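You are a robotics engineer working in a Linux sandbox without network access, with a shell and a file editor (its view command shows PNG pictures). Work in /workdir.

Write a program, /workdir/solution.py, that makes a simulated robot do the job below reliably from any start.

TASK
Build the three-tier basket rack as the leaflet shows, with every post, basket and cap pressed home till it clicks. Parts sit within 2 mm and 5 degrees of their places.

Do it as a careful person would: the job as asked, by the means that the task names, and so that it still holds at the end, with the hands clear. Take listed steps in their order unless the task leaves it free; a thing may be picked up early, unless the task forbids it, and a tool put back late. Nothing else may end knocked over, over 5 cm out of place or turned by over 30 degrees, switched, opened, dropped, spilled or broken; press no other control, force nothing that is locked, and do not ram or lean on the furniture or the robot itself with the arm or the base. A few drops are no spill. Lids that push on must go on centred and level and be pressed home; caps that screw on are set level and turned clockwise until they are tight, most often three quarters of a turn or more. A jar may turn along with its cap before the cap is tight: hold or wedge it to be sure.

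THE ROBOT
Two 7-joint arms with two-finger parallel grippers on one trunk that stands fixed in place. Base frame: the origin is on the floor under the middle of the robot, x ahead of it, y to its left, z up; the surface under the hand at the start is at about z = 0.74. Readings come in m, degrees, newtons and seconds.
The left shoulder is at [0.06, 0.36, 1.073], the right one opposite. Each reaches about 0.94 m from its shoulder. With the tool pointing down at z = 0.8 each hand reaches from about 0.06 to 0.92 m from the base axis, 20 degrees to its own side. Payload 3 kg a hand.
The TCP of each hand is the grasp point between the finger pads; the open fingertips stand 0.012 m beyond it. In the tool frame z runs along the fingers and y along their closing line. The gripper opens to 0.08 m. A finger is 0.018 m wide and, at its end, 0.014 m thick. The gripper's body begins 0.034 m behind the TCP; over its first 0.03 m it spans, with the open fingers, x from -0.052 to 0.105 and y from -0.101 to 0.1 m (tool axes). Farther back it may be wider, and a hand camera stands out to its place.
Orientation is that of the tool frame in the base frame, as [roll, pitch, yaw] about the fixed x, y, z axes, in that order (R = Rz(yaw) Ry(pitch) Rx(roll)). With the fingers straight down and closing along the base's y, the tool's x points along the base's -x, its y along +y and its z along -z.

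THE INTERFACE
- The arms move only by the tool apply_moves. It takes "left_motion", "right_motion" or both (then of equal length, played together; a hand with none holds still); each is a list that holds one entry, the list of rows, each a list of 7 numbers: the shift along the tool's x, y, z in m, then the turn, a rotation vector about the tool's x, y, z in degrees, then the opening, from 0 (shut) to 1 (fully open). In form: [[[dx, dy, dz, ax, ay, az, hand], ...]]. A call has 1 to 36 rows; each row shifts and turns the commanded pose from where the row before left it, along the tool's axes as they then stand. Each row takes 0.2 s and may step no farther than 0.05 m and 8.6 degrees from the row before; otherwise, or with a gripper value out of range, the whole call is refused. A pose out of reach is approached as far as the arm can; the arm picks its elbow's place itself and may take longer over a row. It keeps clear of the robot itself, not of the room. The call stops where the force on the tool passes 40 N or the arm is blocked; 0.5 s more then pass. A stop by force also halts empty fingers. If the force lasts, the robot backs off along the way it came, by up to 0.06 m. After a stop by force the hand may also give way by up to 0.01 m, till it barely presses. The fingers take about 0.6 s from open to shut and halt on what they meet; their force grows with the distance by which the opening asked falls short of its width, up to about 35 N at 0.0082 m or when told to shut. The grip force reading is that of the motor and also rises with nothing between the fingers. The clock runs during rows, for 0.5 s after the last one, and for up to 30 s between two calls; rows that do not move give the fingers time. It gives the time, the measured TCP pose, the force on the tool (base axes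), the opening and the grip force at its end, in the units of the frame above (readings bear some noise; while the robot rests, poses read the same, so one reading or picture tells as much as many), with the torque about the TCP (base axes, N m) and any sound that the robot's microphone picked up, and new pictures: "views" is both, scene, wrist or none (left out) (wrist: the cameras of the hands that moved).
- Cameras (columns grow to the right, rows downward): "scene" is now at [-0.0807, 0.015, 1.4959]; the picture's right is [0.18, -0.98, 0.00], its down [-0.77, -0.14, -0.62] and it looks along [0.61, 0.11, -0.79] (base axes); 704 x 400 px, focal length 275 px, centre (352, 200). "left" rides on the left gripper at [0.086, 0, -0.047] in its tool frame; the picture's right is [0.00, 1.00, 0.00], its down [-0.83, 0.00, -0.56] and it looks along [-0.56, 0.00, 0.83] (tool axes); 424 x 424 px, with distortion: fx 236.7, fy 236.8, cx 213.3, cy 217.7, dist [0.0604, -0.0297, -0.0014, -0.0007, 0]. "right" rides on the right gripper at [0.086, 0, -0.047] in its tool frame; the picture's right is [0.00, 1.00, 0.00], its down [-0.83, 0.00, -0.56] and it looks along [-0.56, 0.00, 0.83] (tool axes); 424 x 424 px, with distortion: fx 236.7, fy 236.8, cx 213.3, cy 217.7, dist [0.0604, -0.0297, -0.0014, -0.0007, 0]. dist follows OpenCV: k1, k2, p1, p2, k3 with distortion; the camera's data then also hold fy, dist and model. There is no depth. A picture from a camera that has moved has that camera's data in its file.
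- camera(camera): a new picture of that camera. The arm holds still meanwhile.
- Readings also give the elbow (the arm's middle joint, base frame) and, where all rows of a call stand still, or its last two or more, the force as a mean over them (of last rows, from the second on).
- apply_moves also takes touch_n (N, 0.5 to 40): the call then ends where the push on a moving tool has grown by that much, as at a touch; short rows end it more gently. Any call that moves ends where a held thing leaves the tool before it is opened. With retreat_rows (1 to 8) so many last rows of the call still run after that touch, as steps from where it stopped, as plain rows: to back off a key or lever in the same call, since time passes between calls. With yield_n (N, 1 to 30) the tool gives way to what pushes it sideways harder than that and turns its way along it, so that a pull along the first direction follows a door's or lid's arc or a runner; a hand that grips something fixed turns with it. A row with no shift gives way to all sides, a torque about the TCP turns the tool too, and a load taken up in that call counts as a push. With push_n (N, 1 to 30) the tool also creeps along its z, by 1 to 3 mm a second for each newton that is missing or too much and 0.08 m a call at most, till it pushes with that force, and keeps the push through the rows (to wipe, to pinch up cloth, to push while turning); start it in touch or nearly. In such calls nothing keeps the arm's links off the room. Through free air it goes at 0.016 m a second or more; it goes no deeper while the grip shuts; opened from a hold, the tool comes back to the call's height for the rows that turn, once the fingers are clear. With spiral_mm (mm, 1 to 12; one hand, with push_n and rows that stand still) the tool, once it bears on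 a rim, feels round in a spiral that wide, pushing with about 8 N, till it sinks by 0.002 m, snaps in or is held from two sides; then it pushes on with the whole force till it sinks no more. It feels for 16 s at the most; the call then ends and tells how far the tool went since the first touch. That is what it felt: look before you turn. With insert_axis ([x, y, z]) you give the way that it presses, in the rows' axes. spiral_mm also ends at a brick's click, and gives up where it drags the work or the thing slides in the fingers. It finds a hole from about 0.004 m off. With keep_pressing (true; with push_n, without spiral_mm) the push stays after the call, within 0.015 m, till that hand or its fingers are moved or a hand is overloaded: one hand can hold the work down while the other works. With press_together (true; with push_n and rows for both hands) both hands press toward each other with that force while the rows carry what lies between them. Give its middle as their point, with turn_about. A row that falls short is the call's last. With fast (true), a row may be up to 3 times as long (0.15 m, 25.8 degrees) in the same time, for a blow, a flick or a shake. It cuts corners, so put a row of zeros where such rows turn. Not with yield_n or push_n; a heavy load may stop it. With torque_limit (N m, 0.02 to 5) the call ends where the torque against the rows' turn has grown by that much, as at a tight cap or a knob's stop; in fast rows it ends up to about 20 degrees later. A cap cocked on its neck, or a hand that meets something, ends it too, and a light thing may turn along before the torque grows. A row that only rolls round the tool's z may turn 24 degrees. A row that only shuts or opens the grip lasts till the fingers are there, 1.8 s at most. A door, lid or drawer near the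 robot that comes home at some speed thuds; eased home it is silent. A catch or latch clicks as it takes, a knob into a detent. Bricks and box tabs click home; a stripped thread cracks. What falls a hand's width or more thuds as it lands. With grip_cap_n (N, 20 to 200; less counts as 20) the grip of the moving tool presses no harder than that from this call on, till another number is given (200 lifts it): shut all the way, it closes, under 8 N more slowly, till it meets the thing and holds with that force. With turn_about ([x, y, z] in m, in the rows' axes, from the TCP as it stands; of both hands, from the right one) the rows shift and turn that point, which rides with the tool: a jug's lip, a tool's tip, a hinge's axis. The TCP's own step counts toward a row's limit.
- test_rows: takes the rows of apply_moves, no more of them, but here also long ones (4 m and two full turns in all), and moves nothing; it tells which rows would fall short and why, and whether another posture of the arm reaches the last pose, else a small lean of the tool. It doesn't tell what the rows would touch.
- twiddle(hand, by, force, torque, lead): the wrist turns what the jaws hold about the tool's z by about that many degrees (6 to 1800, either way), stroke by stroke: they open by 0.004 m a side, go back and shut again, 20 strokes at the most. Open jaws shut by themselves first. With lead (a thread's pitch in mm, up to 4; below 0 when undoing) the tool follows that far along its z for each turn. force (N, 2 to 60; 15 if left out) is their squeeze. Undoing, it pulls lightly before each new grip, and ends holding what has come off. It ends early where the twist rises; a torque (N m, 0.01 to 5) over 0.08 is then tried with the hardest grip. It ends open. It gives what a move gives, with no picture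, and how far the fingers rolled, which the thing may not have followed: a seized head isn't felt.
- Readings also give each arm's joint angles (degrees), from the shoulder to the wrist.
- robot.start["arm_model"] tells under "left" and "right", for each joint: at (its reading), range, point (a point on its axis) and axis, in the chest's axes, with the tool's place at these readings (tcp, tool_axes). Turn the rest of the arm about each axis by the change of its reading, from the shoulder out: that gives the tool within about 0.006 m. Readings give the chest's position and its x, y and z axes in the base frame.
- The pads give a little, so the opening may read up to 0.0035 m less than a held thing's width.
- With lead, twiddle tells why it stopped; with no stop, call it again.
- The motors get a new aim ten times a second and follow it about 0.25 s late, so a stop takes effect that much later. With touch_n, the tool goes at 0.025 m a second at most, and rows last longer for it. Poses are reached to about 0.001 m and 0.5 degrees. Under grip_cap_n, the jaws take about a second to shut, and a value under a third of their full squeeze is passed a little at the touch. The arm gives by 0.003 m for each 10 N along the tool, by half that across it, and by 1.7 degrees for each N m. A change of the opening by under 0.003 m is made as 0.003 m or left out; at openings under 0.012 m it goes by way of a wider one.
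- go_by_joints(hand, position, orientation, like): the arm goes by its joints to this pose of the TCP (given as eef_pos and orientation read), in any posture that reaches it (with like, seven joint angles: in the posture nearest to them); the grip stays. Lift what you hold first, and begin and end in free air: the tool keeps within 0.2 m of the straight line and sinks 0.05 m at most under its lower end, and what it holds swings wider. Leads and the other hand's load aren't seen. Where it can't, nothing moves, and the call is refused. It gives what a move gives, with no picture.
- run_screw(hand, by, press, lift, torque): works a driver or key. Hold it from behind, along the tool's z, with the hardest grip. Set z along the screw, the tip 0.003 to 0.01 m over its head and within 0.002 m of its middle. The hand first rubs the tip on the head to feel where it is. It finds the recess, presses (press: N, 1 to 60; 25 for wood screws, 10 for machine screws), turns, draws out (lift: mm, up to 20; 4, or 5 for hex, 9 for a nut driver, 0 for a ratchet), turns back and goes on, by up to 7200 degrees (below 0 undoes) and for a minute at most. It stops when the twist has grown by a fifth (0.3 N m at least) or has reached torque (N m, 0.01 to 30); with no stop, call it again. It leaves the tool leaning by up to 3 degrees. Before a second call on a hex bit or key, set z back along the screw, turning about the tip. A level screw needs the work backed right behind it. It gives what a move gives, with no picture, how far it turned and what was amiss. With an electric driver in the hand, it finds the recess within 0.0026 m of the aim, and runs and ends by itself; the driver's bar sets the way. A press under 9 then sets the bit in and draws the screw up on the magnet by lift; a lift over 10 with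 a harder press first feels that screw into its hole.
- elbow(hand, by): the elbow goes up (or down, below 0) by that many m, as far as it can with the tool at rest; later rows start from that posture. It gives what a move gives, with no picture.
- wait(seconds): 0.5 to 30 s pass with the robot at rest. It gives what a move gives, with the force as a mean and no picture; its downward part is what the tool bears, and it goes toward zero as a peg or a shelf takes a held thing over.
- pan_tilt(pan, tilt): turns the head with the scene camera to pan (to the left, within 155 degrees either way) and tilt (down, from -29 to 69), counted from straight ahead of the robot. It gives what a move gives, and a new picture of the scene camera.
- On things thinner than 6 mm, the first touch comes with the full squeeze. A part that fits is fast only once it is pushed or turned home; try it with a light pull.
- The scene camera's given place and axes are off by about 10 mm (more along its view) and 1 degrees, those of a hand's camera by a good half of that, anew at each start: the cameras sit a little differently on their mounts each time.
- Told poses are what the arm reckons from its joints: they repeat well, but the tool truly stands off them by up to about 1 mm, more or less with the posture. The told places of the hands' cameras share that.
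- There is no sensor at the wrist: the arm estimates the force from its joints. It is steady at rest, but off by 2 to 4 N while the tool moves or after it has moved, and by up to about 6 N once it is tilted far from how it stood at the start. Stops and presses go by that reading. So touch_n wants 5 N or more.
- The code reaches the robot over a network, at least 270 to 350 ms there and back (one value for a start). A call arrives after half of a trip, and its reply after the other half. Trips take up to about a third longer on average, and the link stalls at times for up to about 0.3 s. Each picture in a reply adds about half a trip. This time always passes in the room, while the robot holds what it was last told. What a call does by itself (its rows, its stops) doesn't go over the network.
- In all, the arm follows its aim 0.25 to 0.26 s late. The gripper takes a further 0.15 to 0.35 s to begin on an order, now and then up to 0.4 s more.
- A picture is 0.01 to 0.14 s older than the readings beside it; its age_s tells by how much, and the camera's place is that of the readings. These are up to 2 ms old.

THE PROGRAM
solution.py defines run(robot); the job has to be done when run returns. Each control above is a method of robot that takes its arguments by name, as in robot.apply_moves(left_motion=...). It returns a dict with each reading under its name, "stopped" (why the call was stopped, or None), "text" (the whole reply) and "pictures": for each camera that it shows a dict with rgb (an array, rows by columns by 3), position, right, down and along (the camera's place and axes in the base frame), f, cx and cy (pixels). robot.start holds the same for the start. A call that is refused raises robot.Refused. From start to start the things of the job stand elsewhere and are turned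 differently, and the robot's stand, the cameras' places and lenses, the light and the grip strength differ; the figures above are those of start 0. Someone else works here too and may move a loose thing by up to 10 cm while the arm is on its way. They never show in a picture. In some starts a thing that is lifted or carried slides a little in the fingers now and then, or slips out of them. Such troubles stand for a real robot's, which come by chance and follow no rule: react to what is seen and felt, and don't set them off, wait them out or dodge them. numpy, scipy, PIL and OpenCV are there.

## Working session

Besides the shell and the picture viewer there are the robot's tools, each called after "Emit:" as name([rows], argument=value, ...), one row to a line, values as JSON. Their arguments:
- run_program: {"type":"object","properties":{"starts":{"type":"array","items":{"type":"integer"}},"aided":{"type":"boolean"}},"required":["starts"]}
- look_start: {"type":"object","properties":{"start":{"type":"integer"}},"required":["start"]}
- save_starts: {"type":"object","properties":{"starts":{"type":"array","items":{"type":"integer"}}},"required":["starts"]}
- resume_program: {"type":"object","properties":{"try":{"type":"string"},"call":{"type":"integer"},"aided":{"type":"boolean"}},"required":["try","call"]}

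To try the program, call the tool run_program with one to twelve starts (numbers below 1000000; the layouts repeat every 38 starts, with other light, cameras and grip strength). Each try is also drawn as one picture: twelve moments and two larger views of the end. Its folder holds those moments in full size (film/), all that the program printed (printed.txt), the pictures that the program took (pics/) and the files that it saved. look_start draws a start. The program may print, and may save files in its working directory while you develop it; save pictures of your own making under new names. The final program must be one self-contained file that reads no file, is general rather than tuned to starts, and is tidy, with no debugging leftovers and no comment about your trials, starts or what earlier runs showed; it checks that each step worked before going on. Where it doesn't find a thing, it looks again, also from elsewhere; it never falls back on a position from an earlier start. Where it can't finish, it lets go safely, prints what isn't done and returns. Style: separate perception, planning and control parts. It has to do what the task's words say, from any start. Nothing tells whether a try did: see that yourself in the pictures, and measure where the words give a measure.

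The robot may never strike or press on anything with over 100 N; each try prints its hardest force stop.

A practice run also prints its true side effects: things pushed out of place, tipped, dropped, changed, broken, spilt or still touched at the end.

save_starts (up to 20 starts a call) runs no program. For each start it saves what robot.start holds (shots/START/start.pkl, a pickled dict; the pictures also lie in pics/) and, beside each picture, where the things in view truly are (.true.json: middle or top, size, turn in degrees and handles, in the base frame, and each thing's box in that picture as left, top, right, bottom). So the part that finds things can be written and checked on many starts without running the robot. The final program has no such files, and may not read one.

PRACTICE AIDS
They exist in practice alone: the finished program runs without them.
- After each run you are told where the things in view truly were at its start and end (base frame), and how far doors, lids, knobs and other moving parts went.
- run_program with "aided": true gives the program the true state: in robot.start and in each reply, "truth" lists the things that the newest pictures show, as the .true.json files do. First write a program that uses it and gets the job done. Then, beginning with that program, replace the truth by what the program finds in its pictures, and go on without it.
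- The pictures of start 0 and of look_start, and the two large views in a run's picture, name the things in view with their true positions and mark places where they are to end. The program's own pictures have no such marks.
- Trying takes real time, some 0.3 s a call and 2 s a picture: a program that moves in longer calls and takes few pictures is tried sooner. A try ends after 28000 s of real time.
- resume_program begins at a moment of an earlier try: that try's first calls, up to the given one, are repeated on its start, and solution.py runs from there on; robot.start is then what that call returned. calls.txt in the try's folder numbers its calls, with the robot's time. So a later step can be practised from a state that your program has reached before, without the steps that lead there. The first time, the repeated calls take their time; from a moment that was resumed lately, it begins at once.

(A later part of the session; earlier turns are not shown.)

```bash
cd /workdir/dev; cat src/22_plans.py
```

```text
@dataclass
class Grasp:
    """A way to take a part, and what can be done with the part when it is held so."""
    tool: np.ndarray
    opening: float
    width: float
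    purpose: str                                        # 'fit', 'hand over' or 'set down'
    cost: float
    least_room: float = 0.003
    arm: str = None
    shift: np.ndarray = None                            # where a basket that is in the way is to go


def turned_tools(part, leans, rolls=(0,), turn=0):
    """Tool orientations, at the origin, whose fingers close across the axis of a post or cap."""
    axis = part.pose[:3, 2]
    if abs(axis[2]) > 0.95:
        yaws, rolls = np.arange(-180, 180, 15), (0,)
    else:
        yaws = np.degrees(np.arctan2(axis[1], axis[0])) + turn + np.array([0, 180])
    return [(tool_pose((0, 0, 0), yaw, lean, roll), wrap(yaw), lean)
            for yaw in yaws for lean in leans for roll in rolls]


def pads_on(world, tool, point, opening):
    """The tool with the middle of its pads on the point, or as near as the ground allows."""
    tool = shifted(tool, point) @ frame((0, 0, -0.003))
    return shifted(tool, max(0.0, 0.002 - height_over_ground(world, tool, hand_boxes(opening)[:2])) * UP)


def righting_lean(axis_in_tool):
    """The tool's lean that stands a held part's axis upright, or upside down if that is nearer."""
    return wrap(np.degrees(np.arctan2(-axis_in_tool[0], axis_in_tool[2])), 180)


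def post_grasps(world, part):
    """A lying post may also be taken askew, which turns it, or by the very fingertips."""
    if tilt_of(part.pose) < 15:
        top = transform(part.pose, (POST_LENGTH - POST_GRIP) * UP)
        return [Grasp(shifted(tool, top), 0.036, WIDTHS['post'], 'fit', abs(yaw) / 90)
                for tool, yaw, _ in turned_tools(part, [0])]
    grasps = []
    for skew, roll in itertools.product((0, 20, -20, 40, -40), (0, 8, -8)):
        opening = 0.012 + (2 * POST_RADIUS + 0.018 * np.sin(np.radians(abs(skew)))) / np.cos(np.radians(skew))
        for (turned, _, lean), along in itertools.product(turned_tools(part, (0, 15, 30, 42, -18), [roll], skew),
                                                          np.arange(0.019, 0.07, 0.01) if skew else np.arange(0.004, 0.085, 0.008)):
            point = transform(part.pose, along * UP)
            deepest = pads_on(world, turned, point, opening)
            top_is_free = turned[:3, 0] @ part.pose[:3, 2] < -0.9 and 0.015 < along < 0.05 and lean <= 0 and not roll
            for tool in (shifted(deepest, lift * UP) for lift in (0, 0.004, 0.007)):
                depth = point[2] - transform(tool, FINGERTIP * UP)[2]
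                passable = top_is_free and depth > 0.001
                if depth > -0.003:
                    grasps.append(Grasp(tool, opening, WIDTHS['post'], 'hand over' if passable else 'set down',
                                        4 * (not passable) + 900 * max(0.0, 0.004 - depth) + abs(skew) / 12
                                        + abs(roll) / 4 + abs(lean) / 15 + 30 * abs(along - 0.03), least_room=0.001))
    return grasps


def cap_grasps(world, part):
    tilt, axis, grasps = tilt_of(part.pose), part.pose[:3, 2], []
    if tilt < 15:
        for tool, yaw, lean in turned_tools(part, (0, 15, 30, 42, -10, -18)):
            tool = shifted(tool, transform(part.pose, CAP_GRIP * UP))
            grasps.append(Grasp(tool, 0.036, WIDTHS['cap'], 'fit' if lean == 0 else 'set down',
                                abs(yaw) / 180 + (lean != 0) * 3 + abs(lean) / 15))
        return grasps
    for tool, _, lean in turned_tools(part, (-18, -9, 0, 10, 20, 30, 40), (0, 8, -8)):
        seen_from_tool = tool[:3, :3].T @ axis
        needed = righting_lean(seen_from_tool)
        left_over = abs(needed - np.clip(needed, *SETTING_LEANS))
        wrong_way_up = (seen_from_tool[2] > 0) != (tilt > 110)
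        cost = (9 if wrong_way_up else left_over / 10) + abs(lean) / 60 + 4 * (tilt > 110) \
            + abs(tool_angles(tool)[2]) / 4
        grasps.append(Grasp(pads_on(world, tool, transform(part.pose, 0.016 * UP), 0.036),
                            0.036, WIDTHS['cap'], 'set down', cost))
    if tilt < 110:
        grasps += [Grasp(pads_on(world, tool, part.middle, 0.04), 0.04, 0.0225, 'set down', 14)
                   for tool, _, _ in turned_tools(part, (0, 20, -15), turn=90)]
    else:
        for tool, yaw, _ in turned_tools(part, (0, 180 - tilt) if tilt < 165 else (0,)):
            if tool[:3, 2] @ axis > 0.96:
                tool = shifted(tool, part.pose[:3, 3]) @ frame((0, 0, -STEM_GRIP))
                grasps.append(Grasp(tool, 0.030, WIDTHS['stem'], 'hand over', abs(yaw) / 180))
    return grasps


def divider_grasps(world, part):
    top = transform(part.pose, DIVIDER_GRIP * UP)
    return [Grasp(tool_pose(top, yaw), 0.022, WIDTHS['divider'], 'fit', abs(wrap(yaw + 60 * np.sign(top[1]))) / 180)
            for yaw in yaw_of(part.pose) + np.array([0, 180])]


def basket_grasps(world, part):
    """Near the middle of a long side: deep over its sloping wall or, in a cramped place, by its rim."""
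    grasps = []
    for wall, yaw, along in itertools.product((1, -1), (0, 180), (0, 0.012, -0.012, 0.022, -0.022)):
        for lean in (0, 10, -10, 20, -20):
            by_rim = tool_pose((along, wall * RIM_MIDDLE, RIM_GRIP + abs(lean) * 5e-5), yaw, lean)
            by_wall = frame((along, wall * WALL_MIDDLE[0], WALL_MIDDLE[1]), (-wall * np.radians(WALL_SLOPE), 0, 0)) \
                @ tool_pose((0, 0, 0), yaw, lean)
            cost = abs(lean) / 12 + abs(along) * 30
            grasps += [Grasp(part.pose @ by_wall, 0.036, WIDTHS['rim'], 'fit', cost),
                       Grasp(part.pose @ by_rim, 0.032, WIDTHS['rim'], 'fit', cost + 3)]
    return grasps


def rate_grasps(world, part, arms, without=(), wanted=lambda grasp: True):
    """The possible grasps of a part by these arms, the best first; far worse ones are left out."""
    choices = {'post': post_grasps, 'cap': cap_grasps, 'divider': divider_grasps}.get(part.kind, basket_grasps)
    points, own, rated = world.obstacles([part, *without]), part.points(), []
    points = points[np.abs(points - part.middle).max(1) < 0.45]
    near = points[np.abs(points - part.middle).max(1) < 0.16]
    for grasp in sorted(filter(wanted, choices(world, part)), key=lambda grasp: grasp.cost):
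        if len(rated) > 100:
            break
        boxes = hand_boxes(grasp.opening)
        if box_distance(boxes, grasp.tool, near, 0.005) > grasp.least_room and box_distance(boxes[4:], grasp.tool, own) > 0.005:
            failures = sum(is_near(grasp.tool, tool, 0.012, 15) for tool in world.failed)
            costs = [(pose_cost(world, arm, grasp.tool, grasp.opening, points, grasp.least_room), arm) for arm in arms]
            rated += [replace(grasp, cost=grasp.cost + cost + 4 * failures, arm=arm) for cost, arm in costs if np.isfinite(cost)]
    return sorted(rated, key=lambda grasp: grasp.cost)


def basket_placing(arm, held, target):
    """The tool pose that puts a held basket on the target, either way round, and its cost."""
    tools = [target @ level_frame((0, 0, 0), turn) @ inverse(held) for turn in (0, 180)]
    reach, tool = max(((min(reach_margin(arm, tool), reach_margin(arm, shifted(tool, 0.05 * UP))), tool)
                       for tool in tools), key=lambda item: item[0])
    return tool, 2 * (1 - ramp(reach, 0, 0.06)) if reach > 0 else np.inf


def plan_basket_grasp(world, part, target, without=()):
    """The best grasp from which the basket can also be put on the target, or None."""
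    rated = [(grasp.cost + basket_placing(grasp.arm, inverse(grasp.tool) @ part.pose, target)[1], grasp)
             for grasp in rate_grasps(world, part, SIDES, without)]
    cost, grasp = min(rated, key=lambda item: item[0], default=(np.inf, None))
    return grasp if np.isfinite(cost) else None


def socket_reach(pose):
    """Each arm's reach margin over each socket of the finished rack, if it stands at this pose."""
    return np.array([[reach_margin(arm, tool_pose(socket + 0.28 * UP)) for arm in SIDES] for socket in transform(pose, SOCKETS)])


def well_placed(world, rack, margin=0.0):
    """Whether the rack can be finished at this pose."""
    base = at_height(rack, world.table + FOOT_HEIGHT)
    return min(socket_reach(base).max(1).min(), base[0, 3] - 0.335, 0.12 - abs(base[1, 3] - world.middle[1])) > margin


def plan_rack_place(world):
    """A place between the boards where both arms reach the rack and have room beside it."""
    middle = world.middle
    tall = np.vstack([part.points() for part in world.parts('post') + world.parts('divider')] + [world.scenery])
    baskets = np.vstack([part.points() for part in world.parts('pink') + world.parts('yellow')] + [world.scenery])
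    caps = np.array([part.middle for part in world.parts('cap')]).reshape(-1, 3)
    hemmed_in = np.array([not rate_grasps(world, cap, SIDES) for cap in world.parts('cap')])
    choices = []
    for x, y in itertools.product(np.arange(max(0.35, world.front_edge + 0.105), 0.78, 0.015),
                                  middle[1] + np.arange(-0.04, 0.041, 0.01)):
        pose = level_frame((x, y, world.table + FOOT_HEIGHT), 90)
        reach = socket_reach(pose)
        to_caps, to_baskets = footprint_distance(pose, caps), footprint_distance(pose, baskets).min(initial=1.0)
        cost = (40 * np.maximum(0.03 - reach.max(1), 0).sum() + 0.3 * (reach < 0).sum()
                + 100 * max(0.0, world.board_depth(transform(pose, BASKET_CORNERS)).max() + 0.015)
                + 40 * max(0.0, 0.09 - footprint_distance(pose, tall).min(initial=1.0))
                + 100 * max(0.0, 0.03 - to_baskets) + 100 * (to_baskets < 0.012)
                + 0.7 * (to_caps < CAP_ROOM).sum() + 200 * np.maximum(0.06 - to_caps, 0) @ hemmed_in
                + 5 * abs(y - middle[1]) + abs(x - 0.5) + 20 * max(0.0, 0.42 - x))
        choices.append((cost, pose))
    log('site cost', min(choice[0] for choice in choices))  #DBG
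    return min(choices, key=lambda choice: choice[0])[1]


def shift_cost(world, basket, shift):
    awkward = world.in_rack(basket) * (40 * abs(shift[1]) + 4 * (not well_placed(world, shifted(basket.pose, shift))))
    return SHIFT_COST + 20 * np.linalg.norm(shift) + awkward


def free_shifts(world, basket):
    """Level shifts, the best first, that take a basket or the rack past everything to a clear place."""
    others = world.with_shift(basket, FAR_AWAY).obstacles()
    others = others[footprint_distance(basket.pose, others) < 0.35]
    tall = others[others[:, 2] > world.table + SHIFT_HEIGHT - 0.005]
    leeway = min(0.008, footprint_distance(basket.pose, tall).min(initial=1.0) - 0.001)

    def is_free(shift):
        pose = shifted(basket.pose, shift)
        floor = transform(pose, block((*-FLOOR_HALF, 0), (*FLOOR_HALF, 0), 0.04))
        depth = world.board_depth(floor)
        return (footprint_distance(pose, others).min(initial=1.0) > 0.012 and floor[:, 0].min() > world.front_edge + 0.02
                and ((depth > -0.02) | (map_values(world.bare, floor) > 0.5)).all()
                and not (world.in_rack(basket) and depth.max() > -0.008)
                and all(footprint_distance(shifted(basket.pose, u * shift), tall).min(initial=1.0) > leeway
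                        for u in (0.2, 0.4, 0.6, 0.8)))

    return sorted(filter(is_free, plane_grid((-0.2, -0.2), (0.2, 0.2), 0.02).reshape(-1, 3)),
                  key=lambda shift: shift_cost(world, basket, shift))


def plan_shift(world, basket, shifts):
    """The grasp for the first of these shifts of a basket or the rack that an arm can do, or None."""
    grasps = rate_grasps(world, basket, SIDES) if shifts else []
    around = world.with_shift(basket, FAR_AWAY).obstacles()
    for shift in shifts[:30]:
        after = world.with_shift(basket, shift)
        points = after.obstacles([basket])
        for grasp in grasps[:20]:
            if np.isfinite(pose_cost(after, grasp.arm, shifted(grasp.tool, shift), grasp.opening, points)) \
                    and all(clearance(grasp.arm, shifted(grasp.tool, u * shift + SHIFT_HEIGHT * UP), grasp.opening, around) > 0.003
                            for u in (0.25, 0.5, 0.75)):
                return replace(grasp, shift=shift)
    return None


def plan_room(world, part):
    """A basket or the rack, and a shift of it that is worth it to get at a part; or None."""
    cost_to_beat = min((grasp.cost for grasp in rate_grasps(world, part, SIDES)), default=np.inf)
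    near = [basket for basket in world.baskets() if basket.kind != part.kind and not lies_in(basket, part)
            and footprint_distance(basket.pose, part.points()).min() < 0.12 and cost_to_beat > SHIFT_COST + 2]
    shifts, bulks = ({basket: make(world, basket) for basket in near} for make in (free_shifts, World.bulk))

    def helpful(basket, wanted):
        return list(itertools.islice((shift for shift in shifts[basket] if clearance(
            wanted.arm, wanted.tool, wanted.opening, bulks[basket] + shift) > 0.012), 6))

    choices = []
    for blockers in [*itertools.combinations(near, 1), *itertools.combinations(near, 2)]:
        cleared = functools.reduce(lambda before, basket: before.with_shift(basket, FAR_AWAY), blockers, world)
        for wanted in rate_grasps(cleared, part, SIDES)[::8]:
            moves = [(basket, helpful(basket, wanted)) for basket in blockers]
            if all(options and np.linalg.norm(options[0]) > 0.01 for _, options in moves):
                choices.append((wanted.cost + sum(shift_cost(world, basket, options[0]) for basket, options in moves), moves))
    for cost, moves in sorted(choices, key=lambda choice: choice[0]):
        plans = [cost < cost_to_beat and plan_shift(world, *move) for move in moves]
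        if all(plans):
            return moves[0][0], plans[0].shift
    return None


def plan_rack_return(world):
    """A shift that brings a badly placed rack to where it can be finished, or None."""
    if not world.tiers or well_placed(world, world.rack):
        return None
    top = world.baskets()[-1]
    grasp = plan_shift(world, top, [shift for shift in free_shifts(world, top) if well_placed(world, shifted(world.rack, shift), 0.015)])
    return grasp and (top, grasp.shift)


def plan_fitting(world, arm, kind, held, place):
    """The tool pose at which a held part is home, with the camera over the basket: (cost, pose)."""
    seat = world.seat(kind, place)
    inward = -20 * np.sign(seat[1, 3] - world.rack[1, 3])
    choices = []
    for turn in (0, 180) if kind == 'divider' else np.arange(0, 360, 10):
        tool = seat @ level_frame((0, 0, 0), turn) @ inverse(held)
        reach = min(reach_margin(arm, tool), reach_margin(arm, shifted(tool, 0.04 * UP)))
        cost = abs(wrap(tool_angles(tool)[0] - inward)) / 90 + 1 - ramp(reach, 0, 0.03)
        choices.append((cost if reach > 0 else np.inf, tool))
    return min(choices, key=lambda choice: choice[0])


def best_place(world, arm, kind, held):
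    """The open socket or slot that this arm should fill next, and its cost: own side first."""
    choices = [(np.inf, None)]
    for place in world.open_places(kind):
        x, y = world.seat(kind, place)[:2, 3] - world.rack[:2, 3]
        cost = plan_fitting(world, arm, kind, held, place)[0]
        own_side = y * SIDES[arm] > 0
        choices.append((0.1 * cost - x if own_side else cost + 5 + x, place))
    return min(choices, key=lambda choice: choice[0])


def facing_view(divider):
    """An arm, and its tool pose for a look at the face of a standing divider."""
    arm = max(SIDES, key=lambda arm: SIDES[arm] * divider.middle[1])
    return arm, tool_pose(divider.pose[:3, 3] + 0.125 * UP, wrap(yaw_of(divider.pose) + 90, 180))


def plan_inspection(world, spot):
    """An arm and two tool poses from which it sees a spot unhidden, or None."""
    target = spot + MIDDLES['cap']
    points = world.obstacles()
    points = points[np.abs(points - target).max(1) < 0.45]
    screens = cKDTree(points[points[:, 2] > spot[2] + 0.027])
    least_height = 0.11 if 'post' in world.missing() else 0.09
    stands = [(0.02, least_height), (0.02, 0.13), (-0.04, 0.13), (0.07, 0.13), (0.12, 0.13), (0.05, 0.2), (0.05, 0.27)]
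    choices = []
    for arm, yaw, (ahead, above) in itertools.product(SIDES, np.arange(-180, 180, 20), stands):
        tool = tool_pose(target, yaw) @ frame((ahead, 0, -above))
        cost = pose_cost(world, arm, tool, 0.06, points, least_room=0.01)
        if np.isfinite(cost):
            sight_line = target + np.outer(np.linspace(-0.12, 1, 30), transform(tool, CAMERA_PLACE) - target)
            hidden = 1 - ramp(screens.query(sight_line)[0].min(), 0.005, 0.025)
            floor_behind = sight_line[0, 0] - 0.02 < world.front_edge
            choices.append((cost + 4 * hidden + 2 * floor_behind + 8 * above + abs(yaw) / 300
                            + 10 * abs(ahead - 0.02), arm, yaw, tool))
    pairs = [(first[0] + second[0], first[1], [first[3], second[3]])
             for first, second in itertools.combinations(choices, 2)
             if first[1] == second[1] and 55 < abs(wrap(first[2] - second[2])) < 125]
    return min(pairs, key=lambda pair: pair[0])[1:] if pairs else None


def hiding_places(world):
    """Spots that pictures from high above show badly: in the baskets, and under their rims."""
    nooks = [(0, 0, 0), (0, 0.07, 0), (0, -0.07, 0), (0.112, 0, 0), (-0.112, 0, 0)]
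    points = [point for basket in world.baskets()[::-1] for point in transform(basket.pose, nooks)]
    return [np.r_[point[:2], world.ground(point)] for point in points]


def clear_spots(world, arm, load, next_arms):
    """Flat, bare spots on which the arm could put its load for one of the next arms, each with a cost."""
    spots = plane_grid(MAP_LOW, MAP_HIGH, 0.015, world.table).reshape(-1, 3)
    radius = 0.035 * (load.kind != 'cap' and abs(load.pose[2, 2]) < 0.7)
    flat = cv2.erode(world.bare.astype(np.uint8), np.ones((17, 17)))
    depth, to_edge = world.board_depth(spots), spots[:, 0] - world.front_edge - radius
    to_rack = footprint_distance(world.rack, spots) - radius
    room = cKDTree(world.obstacles()[:, :2]).query(spots[:, :2])[0] - radius
    usable = (((depth > 0.025 + radius) | ((depth < -0.02 - radius) & (map_values(flat, spots) > 0.99)))
              & (to_edge > 0.04) & (spots[:, 0] < world.back_edge - 0.03) & (room > 0.025)
              & (to_rack > (CAP_ROOM + 0.012 if world.tiers < 3 else 0.05)))

    def margin(name, spot):
        aside = spot[1] - world.middle[1]
        return min(reach_margin(name, tool_pose(spot + 0.05 * UP)), WORK_WIDTH - 0.02 - abs(aside),
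                   MOST_ACROSS - 0.01 + SIDES[name] * aside)

    reach = np.full(len(spots), -1.0)
    reach[usable] = [min(margin(arm, spot), max(margin(other, spot) for other in next_arms)) for spot in spots[usable]]
    costs = (3 * (1 - ramp(room, 0.03, 0.09)) + 3 * (1 - ramp(reach, 0, 0.1)) + 2 * (1 - ramp(to_edge, 0.045, 0.1))
             + 3 * (1 - ramp(to_rack, 0.05, 0.2)) + 3 * np.linalg.norm((spots - world.rack[:3, 3])[:, :2], axis=1))
    return sorted(zip(costs[reach > 0], spots[reach > 0]), key=lambda item: item[0])


def plan_setting_down(world, arm, load):
    """A tool pose that puts the load, upright if it can, on a clear spot from where it can be fitted."""
    points, axis = world.obstacles(), load.pose[:3, 2]
    next_arms = fitting_arms(world, load.kind) or list(SIDES)
    if abs(axis[1]) > 0.5:
        leans = [0.0]
    elif load.kind == 'cap' or abs(righting_lean(axis)) < 15:
        leans = np.clip(righting_lean(axis), *SETTING_LEANS) * np.array([1, 0.7, 0])
    else:
        leans = [np.clip(wrap(righting_lean(axis) + 90, 180), *SETTING_LEANS)]
    spots = clear_spots(world, arm, load, next_arms) or clear_spots(world, arm, load, [arm])
    for lean in leans:
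        choices = []
        for tried, (spot_cost, spot) in enumerate(spots[:300]):
            if tried >= 25 and choices:
                break
            for yaw in np.arange(-180, 180, 30):
                tool = tool_pose((0, 0, 0), yaw, lean)
                body = transform(tool, np.vstack(load.bodies()))
                tool = shifted(tool, np.r_[spot[:2] - transform(tool, load.middle)[:2], world.ground(spot) - body[:, 2].min()])
                cost = pose_cost(world, arm, tool, 0.036, points, least_room=0.008)
                if np.isfinite(cost):
                    rolls_off = abs((tool @ load.pose)[1, 2]) * (load.kind == 'post')
                    choices.append((cost + spot_cost + abs(wrap(yaw + 45 * SIDES[arm])) / 180 + 3 * rolls_off, tool))
        choices.sort(key=lambda choice: choice[0])
        for _, tool in choices[:20]:
            if rate_grasps(world, Part(load.kind, tool @ load.pose), next_arms,
                           wanted=lambda grasp: load.kind != 'post' or grasp.purpose != 'set down' and grasp.cost < 2):
                return tool
        if choices:
            return choices[0][1]
    return None


def plan_lift(world, arm, tool, load):
    """Waypoints that lift a load that was just gripped, drawing it out first if it lies under a rim."""
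    if load.kind in COLOURS or abs((tool @ load.pose)[2, 2]) > 0.7:
        return [shifted(tool, (SHIFT_HEIGHT if load.kind in COLOURS else 0.025) * UP)]
    points = world.obstacles()
    overhead = points[points[:, 2] > transform(tool, load.points())[:, 2].max() + 0.005]
    shifts = [np.zeros(3)] + [reach * np.array([np.cos(a), np.sin(a), 0])
                              for reach in (0.02, 0.04) for a in np.arange(8) * np.pi / 4]
    shift = max(shifts, key=lambda shift: min(0.003, clearance(arm, shifted(tool, shift + 0.025 * UP), 0.016, overhead, load))
                - 0.01 * np.linalg.norm(shift))
    return [shifted(tool, shift + height * UP) for height in (0.004, 0.025)]


def plan_hand_over(world, giver, load):
    """Tool poses of both hands, with the top of the giver's load pointing at the other hand."""
    side = SIDES[giver]
    taker = tool_pose((0.5, -0.02 * side, world.table + 0.41), -90 * side, 90)
    part = taker @ STANDARD_HOLDS[load.kind]
    tools = [part @ level_frame((0, 0, 0), turn) @ inverse(load.pose) for turn in np.arange(0, 360, 2)]
    return max(tools, key=lambda tool: tool[2, 0] - tool[2, 2]), taker


def fitting_arms(world, kind):
    """The arms that reach an open place for this kind of part; both, if its turn has not come."""
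    if kind != world.next_kind() or kind in COLOURS:
        return list(SIDES)
    return [arm for arm in SIDES if np.isfinite(best_place(world, arm, kind, STANDARD_HOLDS[kind])[0])]


def plan_grasp(world, part):
    """The grasp that brings a part nearest to being fitted, or None."""
    if part.kind in COLOURS:
        return plan_basket_grasp(world, part, world.next_tier())
    grasps = rate_grasps(world, part, SIDES)
    if part.kind == world.next_kind():
        costs = {arm: best_place(world, arm, part.kind, STANDARD_HOLDS[part.kind])[0] for arm in SIDES}
        grasps = [replace(grasp, cost=grasp.cost + min(10, costs[grasp.arm] if grasp.purpose == 'fit' else 10))
                  for grasp in grasps]
    return min(grasps, key=lambda grasp: grasp.cost, default=None)


def follow_grasp(world, part, planned):
    """The grasp nearest to the planned one for the part's renewed pose; None if that is far off."""
    grasps = rate_grasps(world, part, [planned.arm], wanted=lambda grasp: is_near(grasp.tool, planned.tool, 0.025, 12))
    return min(grasps, key=lambda grasp: np.dot(difference(grasp.tool, planned.tool), (1, 0.002))
               + 0.002 * grasp.cost * (part.kind == 'post'), default=None)


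def choose_part(world, kind):
    """The loose part to take next: an easy one, but first those that are in the way of later steps."""
    for part in world.loose:
        if world.in_a_basket(part) or (in_the_way(world, part) and plan_grasp(world, part)):
            return part
    parts = world.parts(kind)
    if kind in COLOURS:
        return next(iter(parts), None)
    ahead = [plan_basket_grasp(world, basket, world.next_tier(), parts) for basket in world.parts('pink')]

    def cost(part):
        grasp = plan_grasp(world, part)
        aloofness = sum(8 * min(0.3, np.linalg.norm(part.middle - later.tool[:3, 3])) for later in ahead if later)
        aloofness += 50 * min(0.15, footprint_distance(world.rack, part.middle)) * (world.tiers == 1)
        return (grasp.cost if grasp else 50) + aloofness

    return min(parts, key=cost, default=None)


def in_the_way(world, part):
    """Whether a cap will be hard to get at once the rack has grown, or a post has strayed from its holder."""
    if part.kind == 'cap':
        return world.tiers < 3 and footprint_distance(world.rack, part.middle) < CAP_ROOM
    holders = np.vstack([transform(board, BOARD_POSTS) for board in world.boards])
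    return part.kind == 'post' == world.next_kind() and np.linalg.norm(holders - part.pose[:3, 3], axis=1).min() > 0.012


def between_the_pads(load):
    """A gripped post's or cap's pose in the tool frame, once the flat pads have lined it up."""
    axis = load.pose[:3, 2]
    lined_up = unit(axis * [1, abs(axis[1]) > 0.8, 1])
    return centred(load.kind, (load.middle + (load.middle @ axis) * (lined_up - axis)) * [1, 0, 1], lined_up)


def refit(world, load, place, tool):
    """The tool pose nearest to the given one at which the load is home."""
    seat = world.seat(load.kind, place)
    turn = yaw_of(inverse(seat) @ tool @ load.pose)
    if load.kind == 'divider':
        turn -= wrap(turn, 180)
    return seat @ level_frame((0, 0, 0), turn) @ inverse(load.pose)


def likeliest_offset(misses):
    """Where to feel for a socket next, from where it was seen, after these offsets have missed it."""
    grid = plane_grid((-0.006, -0.006), (0.006, 0.006), 0.0002)
    belief = (1 + (np.linalg.norm(grid, axis=2) / 0.0018) ** 2) ** -3
    for miss in misses:
        belief *= 0.05 + ramp(np.linalg.norm(grid[..., :2] - miss, axis=2), 0.0005, 0.001)
    return grid.reshape(-1, 3)[blur(belief, 2.5).argmax()]


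def off_slot(world, slot, pose):
    """How far to the side of its slots the worse end of a divider is."""
    ends = transform(inverse(world.seat('divider', slot)) @ pose, [(0.055, 0, 0.025), (-0.055, 0, 0.025)])
    return np.abs(ends[:, 1]).max()


def peeking_pose(home, load):
    """Above a basket's home and to the side, so that the camera also sees the floor below."""
    return shifted(home, PEEK_HEIGHT * UP + 0.125 * unit(home[:3, :3] @ (load.pose[:3, 3] * [0, 1, 0])) * [1, 1, 0])


def plan_pressing(world, arms):
    """The first arm that can press on the top basket's floor, and its tool pose at the touch."""
    point = transform(world.rack, (FLOOR_HALF_THICKNESS + FINGERTIP) * UP)
    tool = tool_pose(point, wrap(yaw_of(world.rack) + 90, 180))
    return next((arm for arm in arms if reach_margin(arm, shifted(tool, 0.05 * UP)) > 0.02),
                max(arms, key=lambda arm: reach_margin(arm, tool))), tool


def rack_overviews(world, tool):
    """Poses higher up and to the sides, from which to look for a rack that has gone out of sight."""
    height = min(tool[2, 3] + 0.1, world.table + 0.42)
    return [shifted(at_height(tool, height), shift) for shift in ((0, 0, 0), (-0.08, 0.1, 0), (-0.08, -0.1, 0))]


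def parking_pose(world, arm):
    y = world.middle[1] + 0.46 * SIDES[arm] if world.boards else 0.4 * SIDES[arm]
    return tool_pose((0.42, y, world.table + 0.38))


def easy_joints(arm, pose):
    """Rough joint angles, with the elbow straight up, for a pose like the parking pose."""
    x, y = pose[:2, 3] - SHOULDERS[arm][:2]
    inward = -SIDES[arm] * np.degrees(np.arctan2(y, x))
    return [inward, -35.0, 0.0, 144.0, 0.0, 70.0, inward]


def opening_view(world, arm, attempt):
    """A tool pose that overlooks one side of the table; each attempt takes another."""
    x, y = ((0.52, 0.2), (0.36, 0.28), (0.6, 0.42))[attempt % 3]
    return tool_pose((x, y * SIDES[arm], world.table + 0.38))


def work_area(world, views):
    """The point between the two dividers' places, or None if nothing was found to go by."""
    if world.boards:
        return world.middle[:2]
    found = [rough_basket(views, colour, world.table) for colour in COLOURS[1:]]
    found = [pose[:2, 3] for pose in found if pose is not None]
    if not found:
        return None
    x, y = np.mean(found, 0)
    return np.array([x - 0.21, y if len(found) == 2 else y - 0.3 * np.sign(y)])


def survey_views(world, arm, area, attempt):
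    """Tool poses high over one side of the work area, a little different at each attempt."""
    offset = (0.03, 0.0, -0.03)[attempt % 3]
    return [tool_pose((max(0.3, area[0] + x + offset), area[1] + (y + offset) * SIDES[arm], world.table + 0.38), 0, lean)
            for x, y, lean in ((-0.04, 0.47, 10), (0.15, 0.4, 0), (-0.06, 0.28, 10), (-0.04, 0.08, 10), (0.15, 0.12, 0))]


def calibration_views(arm, basket):
    """Tool poses that look at a basket from different sides."""
    return [within_reach(arm, tool_pose(basket[:3, 3], yaw * SIDES[arm], lean) @ frame((0, 0, -0.17)))
            for yaw, lean in ((40, 15), (0, 0), (-45, 25), (-90, 0), (-120, 25), (-165, 10))]
```

```bash
cd /workdir/dev; cat src/10_view.py src/11_basket.py
```

```text
# ======================================================================================
# Perception: pictures
# ======================================================================================

def ramp(values, low, high):
    return np.clip((values - low) / (high - low), 0, 1)


def blur(image, sigma):
    return cv2.GaussianBlur(image, (0, 0), sigma)


def finger_corners(gap, side):
    """Corners of the two convex pieces of a finger, its end and its strut, in the tool frame."""
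    end = box((-0.010, gap / 2, -0.010), (0.010, gap / 2 + 0.015, FINGERTIP))
    strut = np.vstack([box((-0.010, gap / 2 + 0.001, -0.010), (0.010, gap / 2 + 0.017, -0.006)),
                       box((-0.012, gap / 2 + 0.004, -0.046), (0.012, gap / 2 + 0.028, -0.024))])
    return [piece * [1, side, 1] for piece in (end, strut)]


class View:
    """A picture of a hand camera, placed with the arm's current estimate of its mount."""

    def __init__(self, picture, arm):
        self.arm, self.tool, self.gap = arm, arm.pose.copy(), arm.gap
        self.number = next(PICTURES)  #DBG
        self.rgb = np.asarray(picture['rgb'], np.float32)
        axes = np.column_stack([picture['right'], picture['down'], picture['along']])
        self.told = frame(picture['position'], Rotation.from_matrix(axes).as_rotvec())
        self.focal = np.array([picture['f'], picture.get('fy', picture['f'])], float)
        self.centre = np.array([picture['cx'], picture['cy']], float)
        self.distortion = np.array(picture.get('dist', np.zeros(5)), float)
        red, green, blue = np.moveaxis(self.rgb, 2, 0)
        self.light = (red + green + blue) / 3
        total = 3 * self.light + 40
        self.warmth, self.rosiness = (red - blue) / total, (red - 2 * green + blue) / total
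        self.unglared = 1 - 0.65 * ramp(self.light, 165, 235)
        self.colour = np.dstack([self.warmth, self.rosiness, 0.25 * np.log(self.light + 15)])
        self.find_wood_and_grey()
        self.update()

    def find_wood_and_grey(self):
        """Soft masks of bare wood and of colourless things, with the wood as the white balance."""
        woody = (np.abs(self.warmth - 0.22) < 0.09) & (np.abs(self.rosiness) < 0.05)
        warmth, rosiness, light = (np.median(image[woody]) if woody.sum() > 2000 else usual for
                                   image, usual in ((self.warmth, 0.2), (self.rosiness, 0), (self.light, 110)))
        cooler = warmth - self.warmth
        neutral = 1 - ramp(np.abs(self.rosiness - rosiness), 0.04, 0.10)
        self.wood = neutral * (1 - ramp(np.abs(cooler), 0.08, 0.13))
        self.grey = neutral * ramp(cooler, 0.03, 0.16) * (1 - ramp(cooler, 0.28, 0.36))
        self.pale = self.grey * ramp(self.light / light, 0.55, 1.0)

    def update(self):
        """Takes over the arm's estimate of the camera mount, and masks the fingers."""
        self.camera = self.told @ frame(self.arm.mount[:3], self.arm.mount[3:])
        self.position = self.camera[:3, 3]
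        pieces = [transform(self.tool, piece) for side in (1, -1)
                  for piece in finger_corners(self.gap, side)]
        margin = 3 if self.arm.mount.any() else 31
        self.clear = 1 - cv2.dilate(self.silhouette(*pieces), np.ones((margin, margin)))

    def past(self, load):
        """This view without what a held part hides."""
        if load is None:
            return self
        view = copy.copy(self)
        hidden = self.silhouette(*(transform(self.tool, body) for body in load.bodies()))
        view.clear = self.clear * (1 - cv2.dilate(hidden, np.ones((5, 5))))
        return view

    def project(self, points, camera=None):
        camera = self.camera if camera is None else camera
        local = (np.asarray(points, float) - camera[:3, 3]) @ camera[:3, :3]
        depth = np.maximum(local[..., 2], 1e-4)
        x, y = local[..., 0] / depth, local[..., 1] / depth
        k1, k2, p1, p2, _ = self.distortion
        r2 = np.minimum(x * x + y * y, 2.5)
        radial, inside = 1 + k1 * r2 + k2 * r2 * r2, r2 < 2.5
        u = x * radial + inside * (2 * p1 * x * y + p2 * (r2 + 2 * x * x))
        v = y * radial + inside * (p1 * (r2 + 2 * y * y) + 2 * p2 * x * y)
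        return np.clip(np.stack([u, v], -1) * self.focal + self.centre, -5000, 5000)

    def rays(self, pixels):
        matrix = np.array([[self.focal[0], 0, self.centre[0]], [0, self.focal[1], self.centre[1]],
                           [0, 0, 1]])
        flat = cv2.undistortPoints(np.asarray(pixels, float).reshape(-1, 1, 2), matrix,
                                   self.distortion).reshape(-1, 2)
        return unit(np.column_stack([flat, np.ones(len(flat))]) @ self.camera[:3, :3].T)

    def on_plane(self, pixels, z):
        rays = self.rays(pixels)
        return self.position + rays * ((z - self.position[2]) / np.minimum(rays[:, 2:], -0.05))

    def sample(self, image, points):
        """The image's values where the points appear; zero outside the picture."""
        return sample_pixels(image, self.project(points))

    def sees(self, points):
        return self.sample(self.clear, points) > 0.99

    def silhouette(self, *bodies):
        """The picture mask of convex bodies, each given by its corners."""
        mask = np.zeros(self.light.shape, np.uint8)
        for corners in bodies:
            hull = cv2.convexHull(np.round(self.project(corners) * 16).astype(np.int32))
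            cv2.fillConvexPoly(mask, hull, 1, shift=4)
        return mask.astype(np.float32)

    def tint(self, colour):
        """An image that is high on a basket of this colour, and low on what shows through its holes."""
        hue = {'blue': -self.warmth, 'pink': self.rosiness, 'yellow': -self.rosiness}[colour] / self.unglared
        return hue * np.minimum((self.light + 10) / (blur(self.light, 6) + 10), 1)

    def coloured(self, colour):
        warmth, rosiness = blur(self.warmth / self.unglared, 0.8), blur(self.rosiness / self.unglared, 0.8)
        if colour == 'blue':
            return warmth < -0.13
        if colour == 'pink':
            return (rosiness > 0.09) & (rosiness > 0.62 * warmth)
        return (rosiness < -0.09) & (warmth > 0.2)


def sample_pixels(image, pixels):
    flat = np.asarray(pixels, np.float32).reshape(-1, 2)
    padded = np.pad(flat, ((0, -len(flat) % 256), (0, 0))).reshape(-1, 256, 2)
    values = cv2.remap(image, padded, None, cv2.INTER_LINEAR, borderValue=0)
    values = values.reshape(-1, *image.shape[2:])[:len(flat)]
    return values.reshape(*np.shape(pixels)[:-1], *image.shape[2:])


def plane_grid(low, high, step, z=0.0):
    """Points of a level grid, indexed [x, y]."""
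    xs, ys = (np.arange(a, b + step / 2, step) for a, b in zip(low, high))
    return np.stack(np.meshgrid(xs, ys, [z], indexing='ij'), -1)[:, :, 0]


def peaks(score, spacing, threshold):
    """Indices of the local maxima, the highest first."""
    found = np.argwhere((score == ndimage.maximum_filter(score, spacing)) & (score > threshold))
    return found[np.argsort(-score[tuple(found.T)])]


# ======================================================================================
# Perception: baskets
# ======================================================================================

CLOSE_FAITH = 100               # a close view shows too little outline to overrule what is expected


@dataclass
class Sighting:
    """A basket's pose in one view, with the floor holes that gave it."""
    view: View
    pose: np.ndarray
    holes: np.ndarray
    pixels: np.ndarray


def basket_mask(view, colour):
    mask = view.coloured(colour) * view.clear
    mask = cv2.morphologyEx(mask.astype(np.uint8), cv2.MORPH_CLOSE, np.ones((7, 7)))
    return ndimage.binary_fill_holes(mask).astype(np.float32)


def overlap(view, mask, pose):
    """Intersection over union of a mask and a basket's silhouette, where the view is clear."""
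    model = view.silhouette(transform(pose, BASKET_HULL)) * view.clear
    shared = float(np.vdot(model, mask))
    return shared / max(model.sum() + mask.sum() - shared, 1.0)


def basket_outlines(view, colour, floor_z):
    """Rough poses of coloured patches that have a basket's outline, as (quality, pose)."""
    labels, count = ndimage.label(basket_mask(view, colour))
    found = []
    for label in np.flatnonzero(np.bincount(labels.ravel(), minlength=2)[1:] > 1200) + 1:
        mask = (labels == label).astype(np.float32)
        points = view.on_plane(np.argwhere(mask)[::7, ::-1], floor_z + 0.035)
        (x, y), (first, second), angle = cv2.minAreaRect(points[:, :2].astype(np.float32) * 1000)
        if not 100 < max(first, second) < 340:
            continue

        def place(values):
            return level_frame((values[0] / 500, values[1] / 500, floor_z), values[2])

        starts = [np.array([x / 2, y / 2, angle + turn]) for turn in (0, 90)]
        fits = [minimize(lambda values: -overlap(view, mask, place(values)), start,
                         method='Nelder-Mead',
                         options={'initial_simplex': np.vstack([start, start + 6 * np.eye(3)]),
                                  'xatol': 0.5, 'fatol': 0.003, 'maxfev': 70})
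                for start in starts]
        best = min(fits, key=lambda fit: fit.fun)
        seen = view.sees(transform(place(best.x), np.vstack([SOCKETS, HOLES[::12]]))).mean()
        found.append((-best.fun - 0.3 * (1 - seen), place(best.x)))
    return sorted((item for item in found if item[0] > 0.7), key=lambda item: -item[0])


def hole_centres(view, colour, pose):
    """Centres of hole-like spots, in the floor plane of a basket at this rough pose."""
    step = 0.00075
    grid = plane_grid((-0.12, -0.085), (0.12, 0.085), step)
    pixels = view.project(transform(pose, grid))
    tint = sample_pixels(view.tint(colour), pixels)
    response = blur(tint, 0.0055 / step) - blur(tint, 0.00225 / step)
    usable = cv2.erode(sample_pixels(view.clear, pixels), np.ones((15, 15)), borderValue=0) > 0.99
    inside = sample_pixels(basket_mask(view, colour), pixels) > 0.5
    spots = peaks(response, 11, 0.008)
    spots = spots[(usable & inside)[tuple(spots.T)]]
    if len(spots) < 12:
        return np.zeros((0, 2))
    strength = response[tuple(spots.T)]
    i, j = spots[strength > 0.3 * np.median(strength[:40])].T
    middle = response[i, j]
    offsets = [0.5 * (a - b) / np.minimum(a + b - 2 * middle, -1e-9) for a, b in
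               ((response[i - 1, j], response[i + 1, j]), (response[i, j - 1], response[i, j + 1]))]
    return grid[i, j, :2] + step * np.column_stack(offsets)


def grow_lattice(points, seed):
    """Numbers the points that lie on one square lattice with the seed: (chosen, indices)."""
    scaled = (points - seed) / HOLE_PITCH
    lifted = np.column_stack([scaled, np.ones(len(scaled))])
    index = scaled
    for radius in (1.5, 2.5, 3.5, 5, 8, 13, 13):
        nearest = np.round(index)
        chosen = (np.linalg.norm(index - nearest, axis=1) < (0.3 if radius < 3 else 0.2)) \
            & (np.linalg.norm(nearest, axis=1) < radius)
        if chosen.sum() < 5 or np.linalg.matrix_rank(lifted[chosen], 0.5) < 3:
            return np.zeros(len(points), bool), nearest
        warp = cv2.findHomography(scaled[chosen], nearest[chosen])[0] if chosen.sum() > 24 else None
        if warp is None:
            index = lifted @ np.linalg.lstsq(lifted[chosen], nearest[chosen], rcond=None)[0]
        else:
            index = cv2.perspectiveTransform(scaled[None], warp)[0]
    return chosen, nearest


def holes_in_sight(view, pose, holes):
    """Which holes neither the basket's walls nor the fingers hide."""
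    toward = transform(inverse(pose), view.position) - holes
    at_rim = holes + toward * (0.041 / np.maximum(toward[:, 2:], 1e-3))
    return (np.abs(at_rim[:, :2]) < [0.099, 0.057]).all(1) & view.sees(transform(pose, holes))


def solve_pose(view, pose, holes, pixels, level=False):
    """The pose near the given one that puts the holes on their pixels, and the misses."""
    if level:
        pose = level_frame(pose[:3, 3], yaw_of(pose))

    def place(values):
        return pose @ frame(values[:3], (0, 0, values[3]) if level else values[3:])

    fit = least_squares(lambda values: (view.project(transform(place(values), holes)) - pixels).ravel(),
                        np.zeros(4 if level else 6), loss='cauchy', f_scale=0.6, x_scale=1e-3,
                        max_nfev=25)
    return place(fit.x), np.linalg.norm(fit.fun.reshape(-1, 2), axis=1)


def match_floor(view, colour, pose, expected, faith):
    """Matches the floor's holes near a rough pose.

    The outline tells which hole is which; a match at the expected pose counts `faith` holes more.
    """
    points = hole_centres(view, colour, pose)
    if len(points) < 16:
        return None
    crowd = np.array([len(near) for near in cKDTree(points).query_ball_point(points, 0.03)])
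    seeds = points[np.argsort(np.linalg.norm(points, axis=1) * 100 - crowd)[:5]]
    (chosen, index), seed = max(((grow_lattice(points, seed), seed) for seed in seeds),
                                key=lambda item: item[0][0].sum())
    if chosen.sum() < 16:
        return None
    index = index[chosen] + np.round(seed / HOLE_PITCH - [0, 0.5]) + [0, 0.5]
    pixels = view.project(transform(pose, np.pad(points[chosen], ((0, 0), (0, 1)))))
    holes = np.pad(index * HOLE_PITCH, ((0, 0), (0, 1)))
    pose, misses = solve_pose(view, pose, holes, pixels)
    trust = 1 / (1 + (misses / (3 * np.median(misses))) ** 4)
    mask = basket_mask(view, colour)
    mask *= cv2.dilate(view.silhouette(transform(pose, BASKET_HULL)), np.ones((61, 61)))
    choices = []
    for offset in itertools.product(range(-2, 3), repeat=2):
        moved = pose @ frame((*(offset * HOLE_PITCH), 0))
        same = np.abs((index - offset)[:, None] - HOLE_INDEX).sum(2) < 0.1
        missed = (holes_in_sight(view, moved, HOLES) & ~same.any(0)).sum()
        in_solid_middle = (np.abs(index - offset) < 0.6).all(1)
        stray = transform(moved @ inverse(expected), view.tool[:3, 3]) - view.tool[:3, 3]
        score = (trust @ (same.any(1) - 4.0 * in_solid_middle) - missed + 200 * overlap(view, mask, moved)
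                 + faith * (np.linalg.norm(stray @ expected[:3, :2]) < 0.004))
        choices.append((score, moved, same, missed))
    global CHOICES; CHOICES = choices  #DBG
    _, pose, same, missed = max(choices, key=lambda choice: choice[0])
    spot, hole = np.nonzero(same & holes_in_sight(view, pose, HOLES))
    if len(spot) < max(16, 0.8 * missed) or overlap(view, mask, pose) < 0.55 - 0.003 * faith:
        return None
    return Sighting(view, pose, HOLES[hole], pixels[spot])


def sight_basket(view, colour, guess, level=False, faith=0):
    """The basket's exact pose, starting from a rough one; None if it is not there."""
    sighting = match_floor(view, colour, guess, guess, faith)
    sighting = sighting and match_floor(view, colour, sighting.pose, guess, faith)
    if sighting is None:
        return None
    sighting.pose, misses = solve_pose(view, sighting.pose, sighting.holes, sighting.pixels, level)
    return sighting if np.median(misses) < 1.2 or level else None


def turned_like(pose, other):
    """A level basket's pose, taken the way round that is nearer to the other pose."""
    return level_frame(pose[:3, 3], yaw_of(other) + wrap(yaw_of(pose) - yaw_of(other), 180))


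def search_basket(view, colour, guess, level=False, faith=0):
    """As sight_basket, but tries the whole picture if the basket is not at the guess."""
    sighting = sight_basket(view, colour, guess, level, faith)
    if sighting is None:
        for _, pose in basket_outlines(view, colour, guess[2, 3]):
            sighting = sighting or sight_basket(view, colour, turned_like(pose, guess), level)
    return sighting


def solve_mount(sightings, floor_z, floor_doubt):
    """Hand-eye calibration from views of one basket that stands level.

    Returns the camera's offset from its told place, the basket's pose and the mean miss in pixels.
    """
    first = sightings[0].pose

    def place(values):
        return level_frame(first[:3, 3] + values[6:9], yaw_of(first) + np.degrees(values[9]))

    def misses(values):
        offset = frame(values[:3], values[3:6])
        return np.concatenate([(s.view.project(transform(place(values), s.holes), s.view.told @ offset)
                                - s.pixels).ravel() * 0.15 for s in sightings]
                              + [values[:3] / 0.006, values[3:6] / 0.015,
                                 [(place(values)[2, 3] - floor_z) / floor_doubt]])

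    fit = least_squares(misses, np.zeros(10), loss='soft_l1', x_scale=1e-3, max_nfev=40)
    return fit.x[:6], place(fit.x), np.sqrt(np.mean(fit.fun[:-7] ** 2)) / 0.15
```

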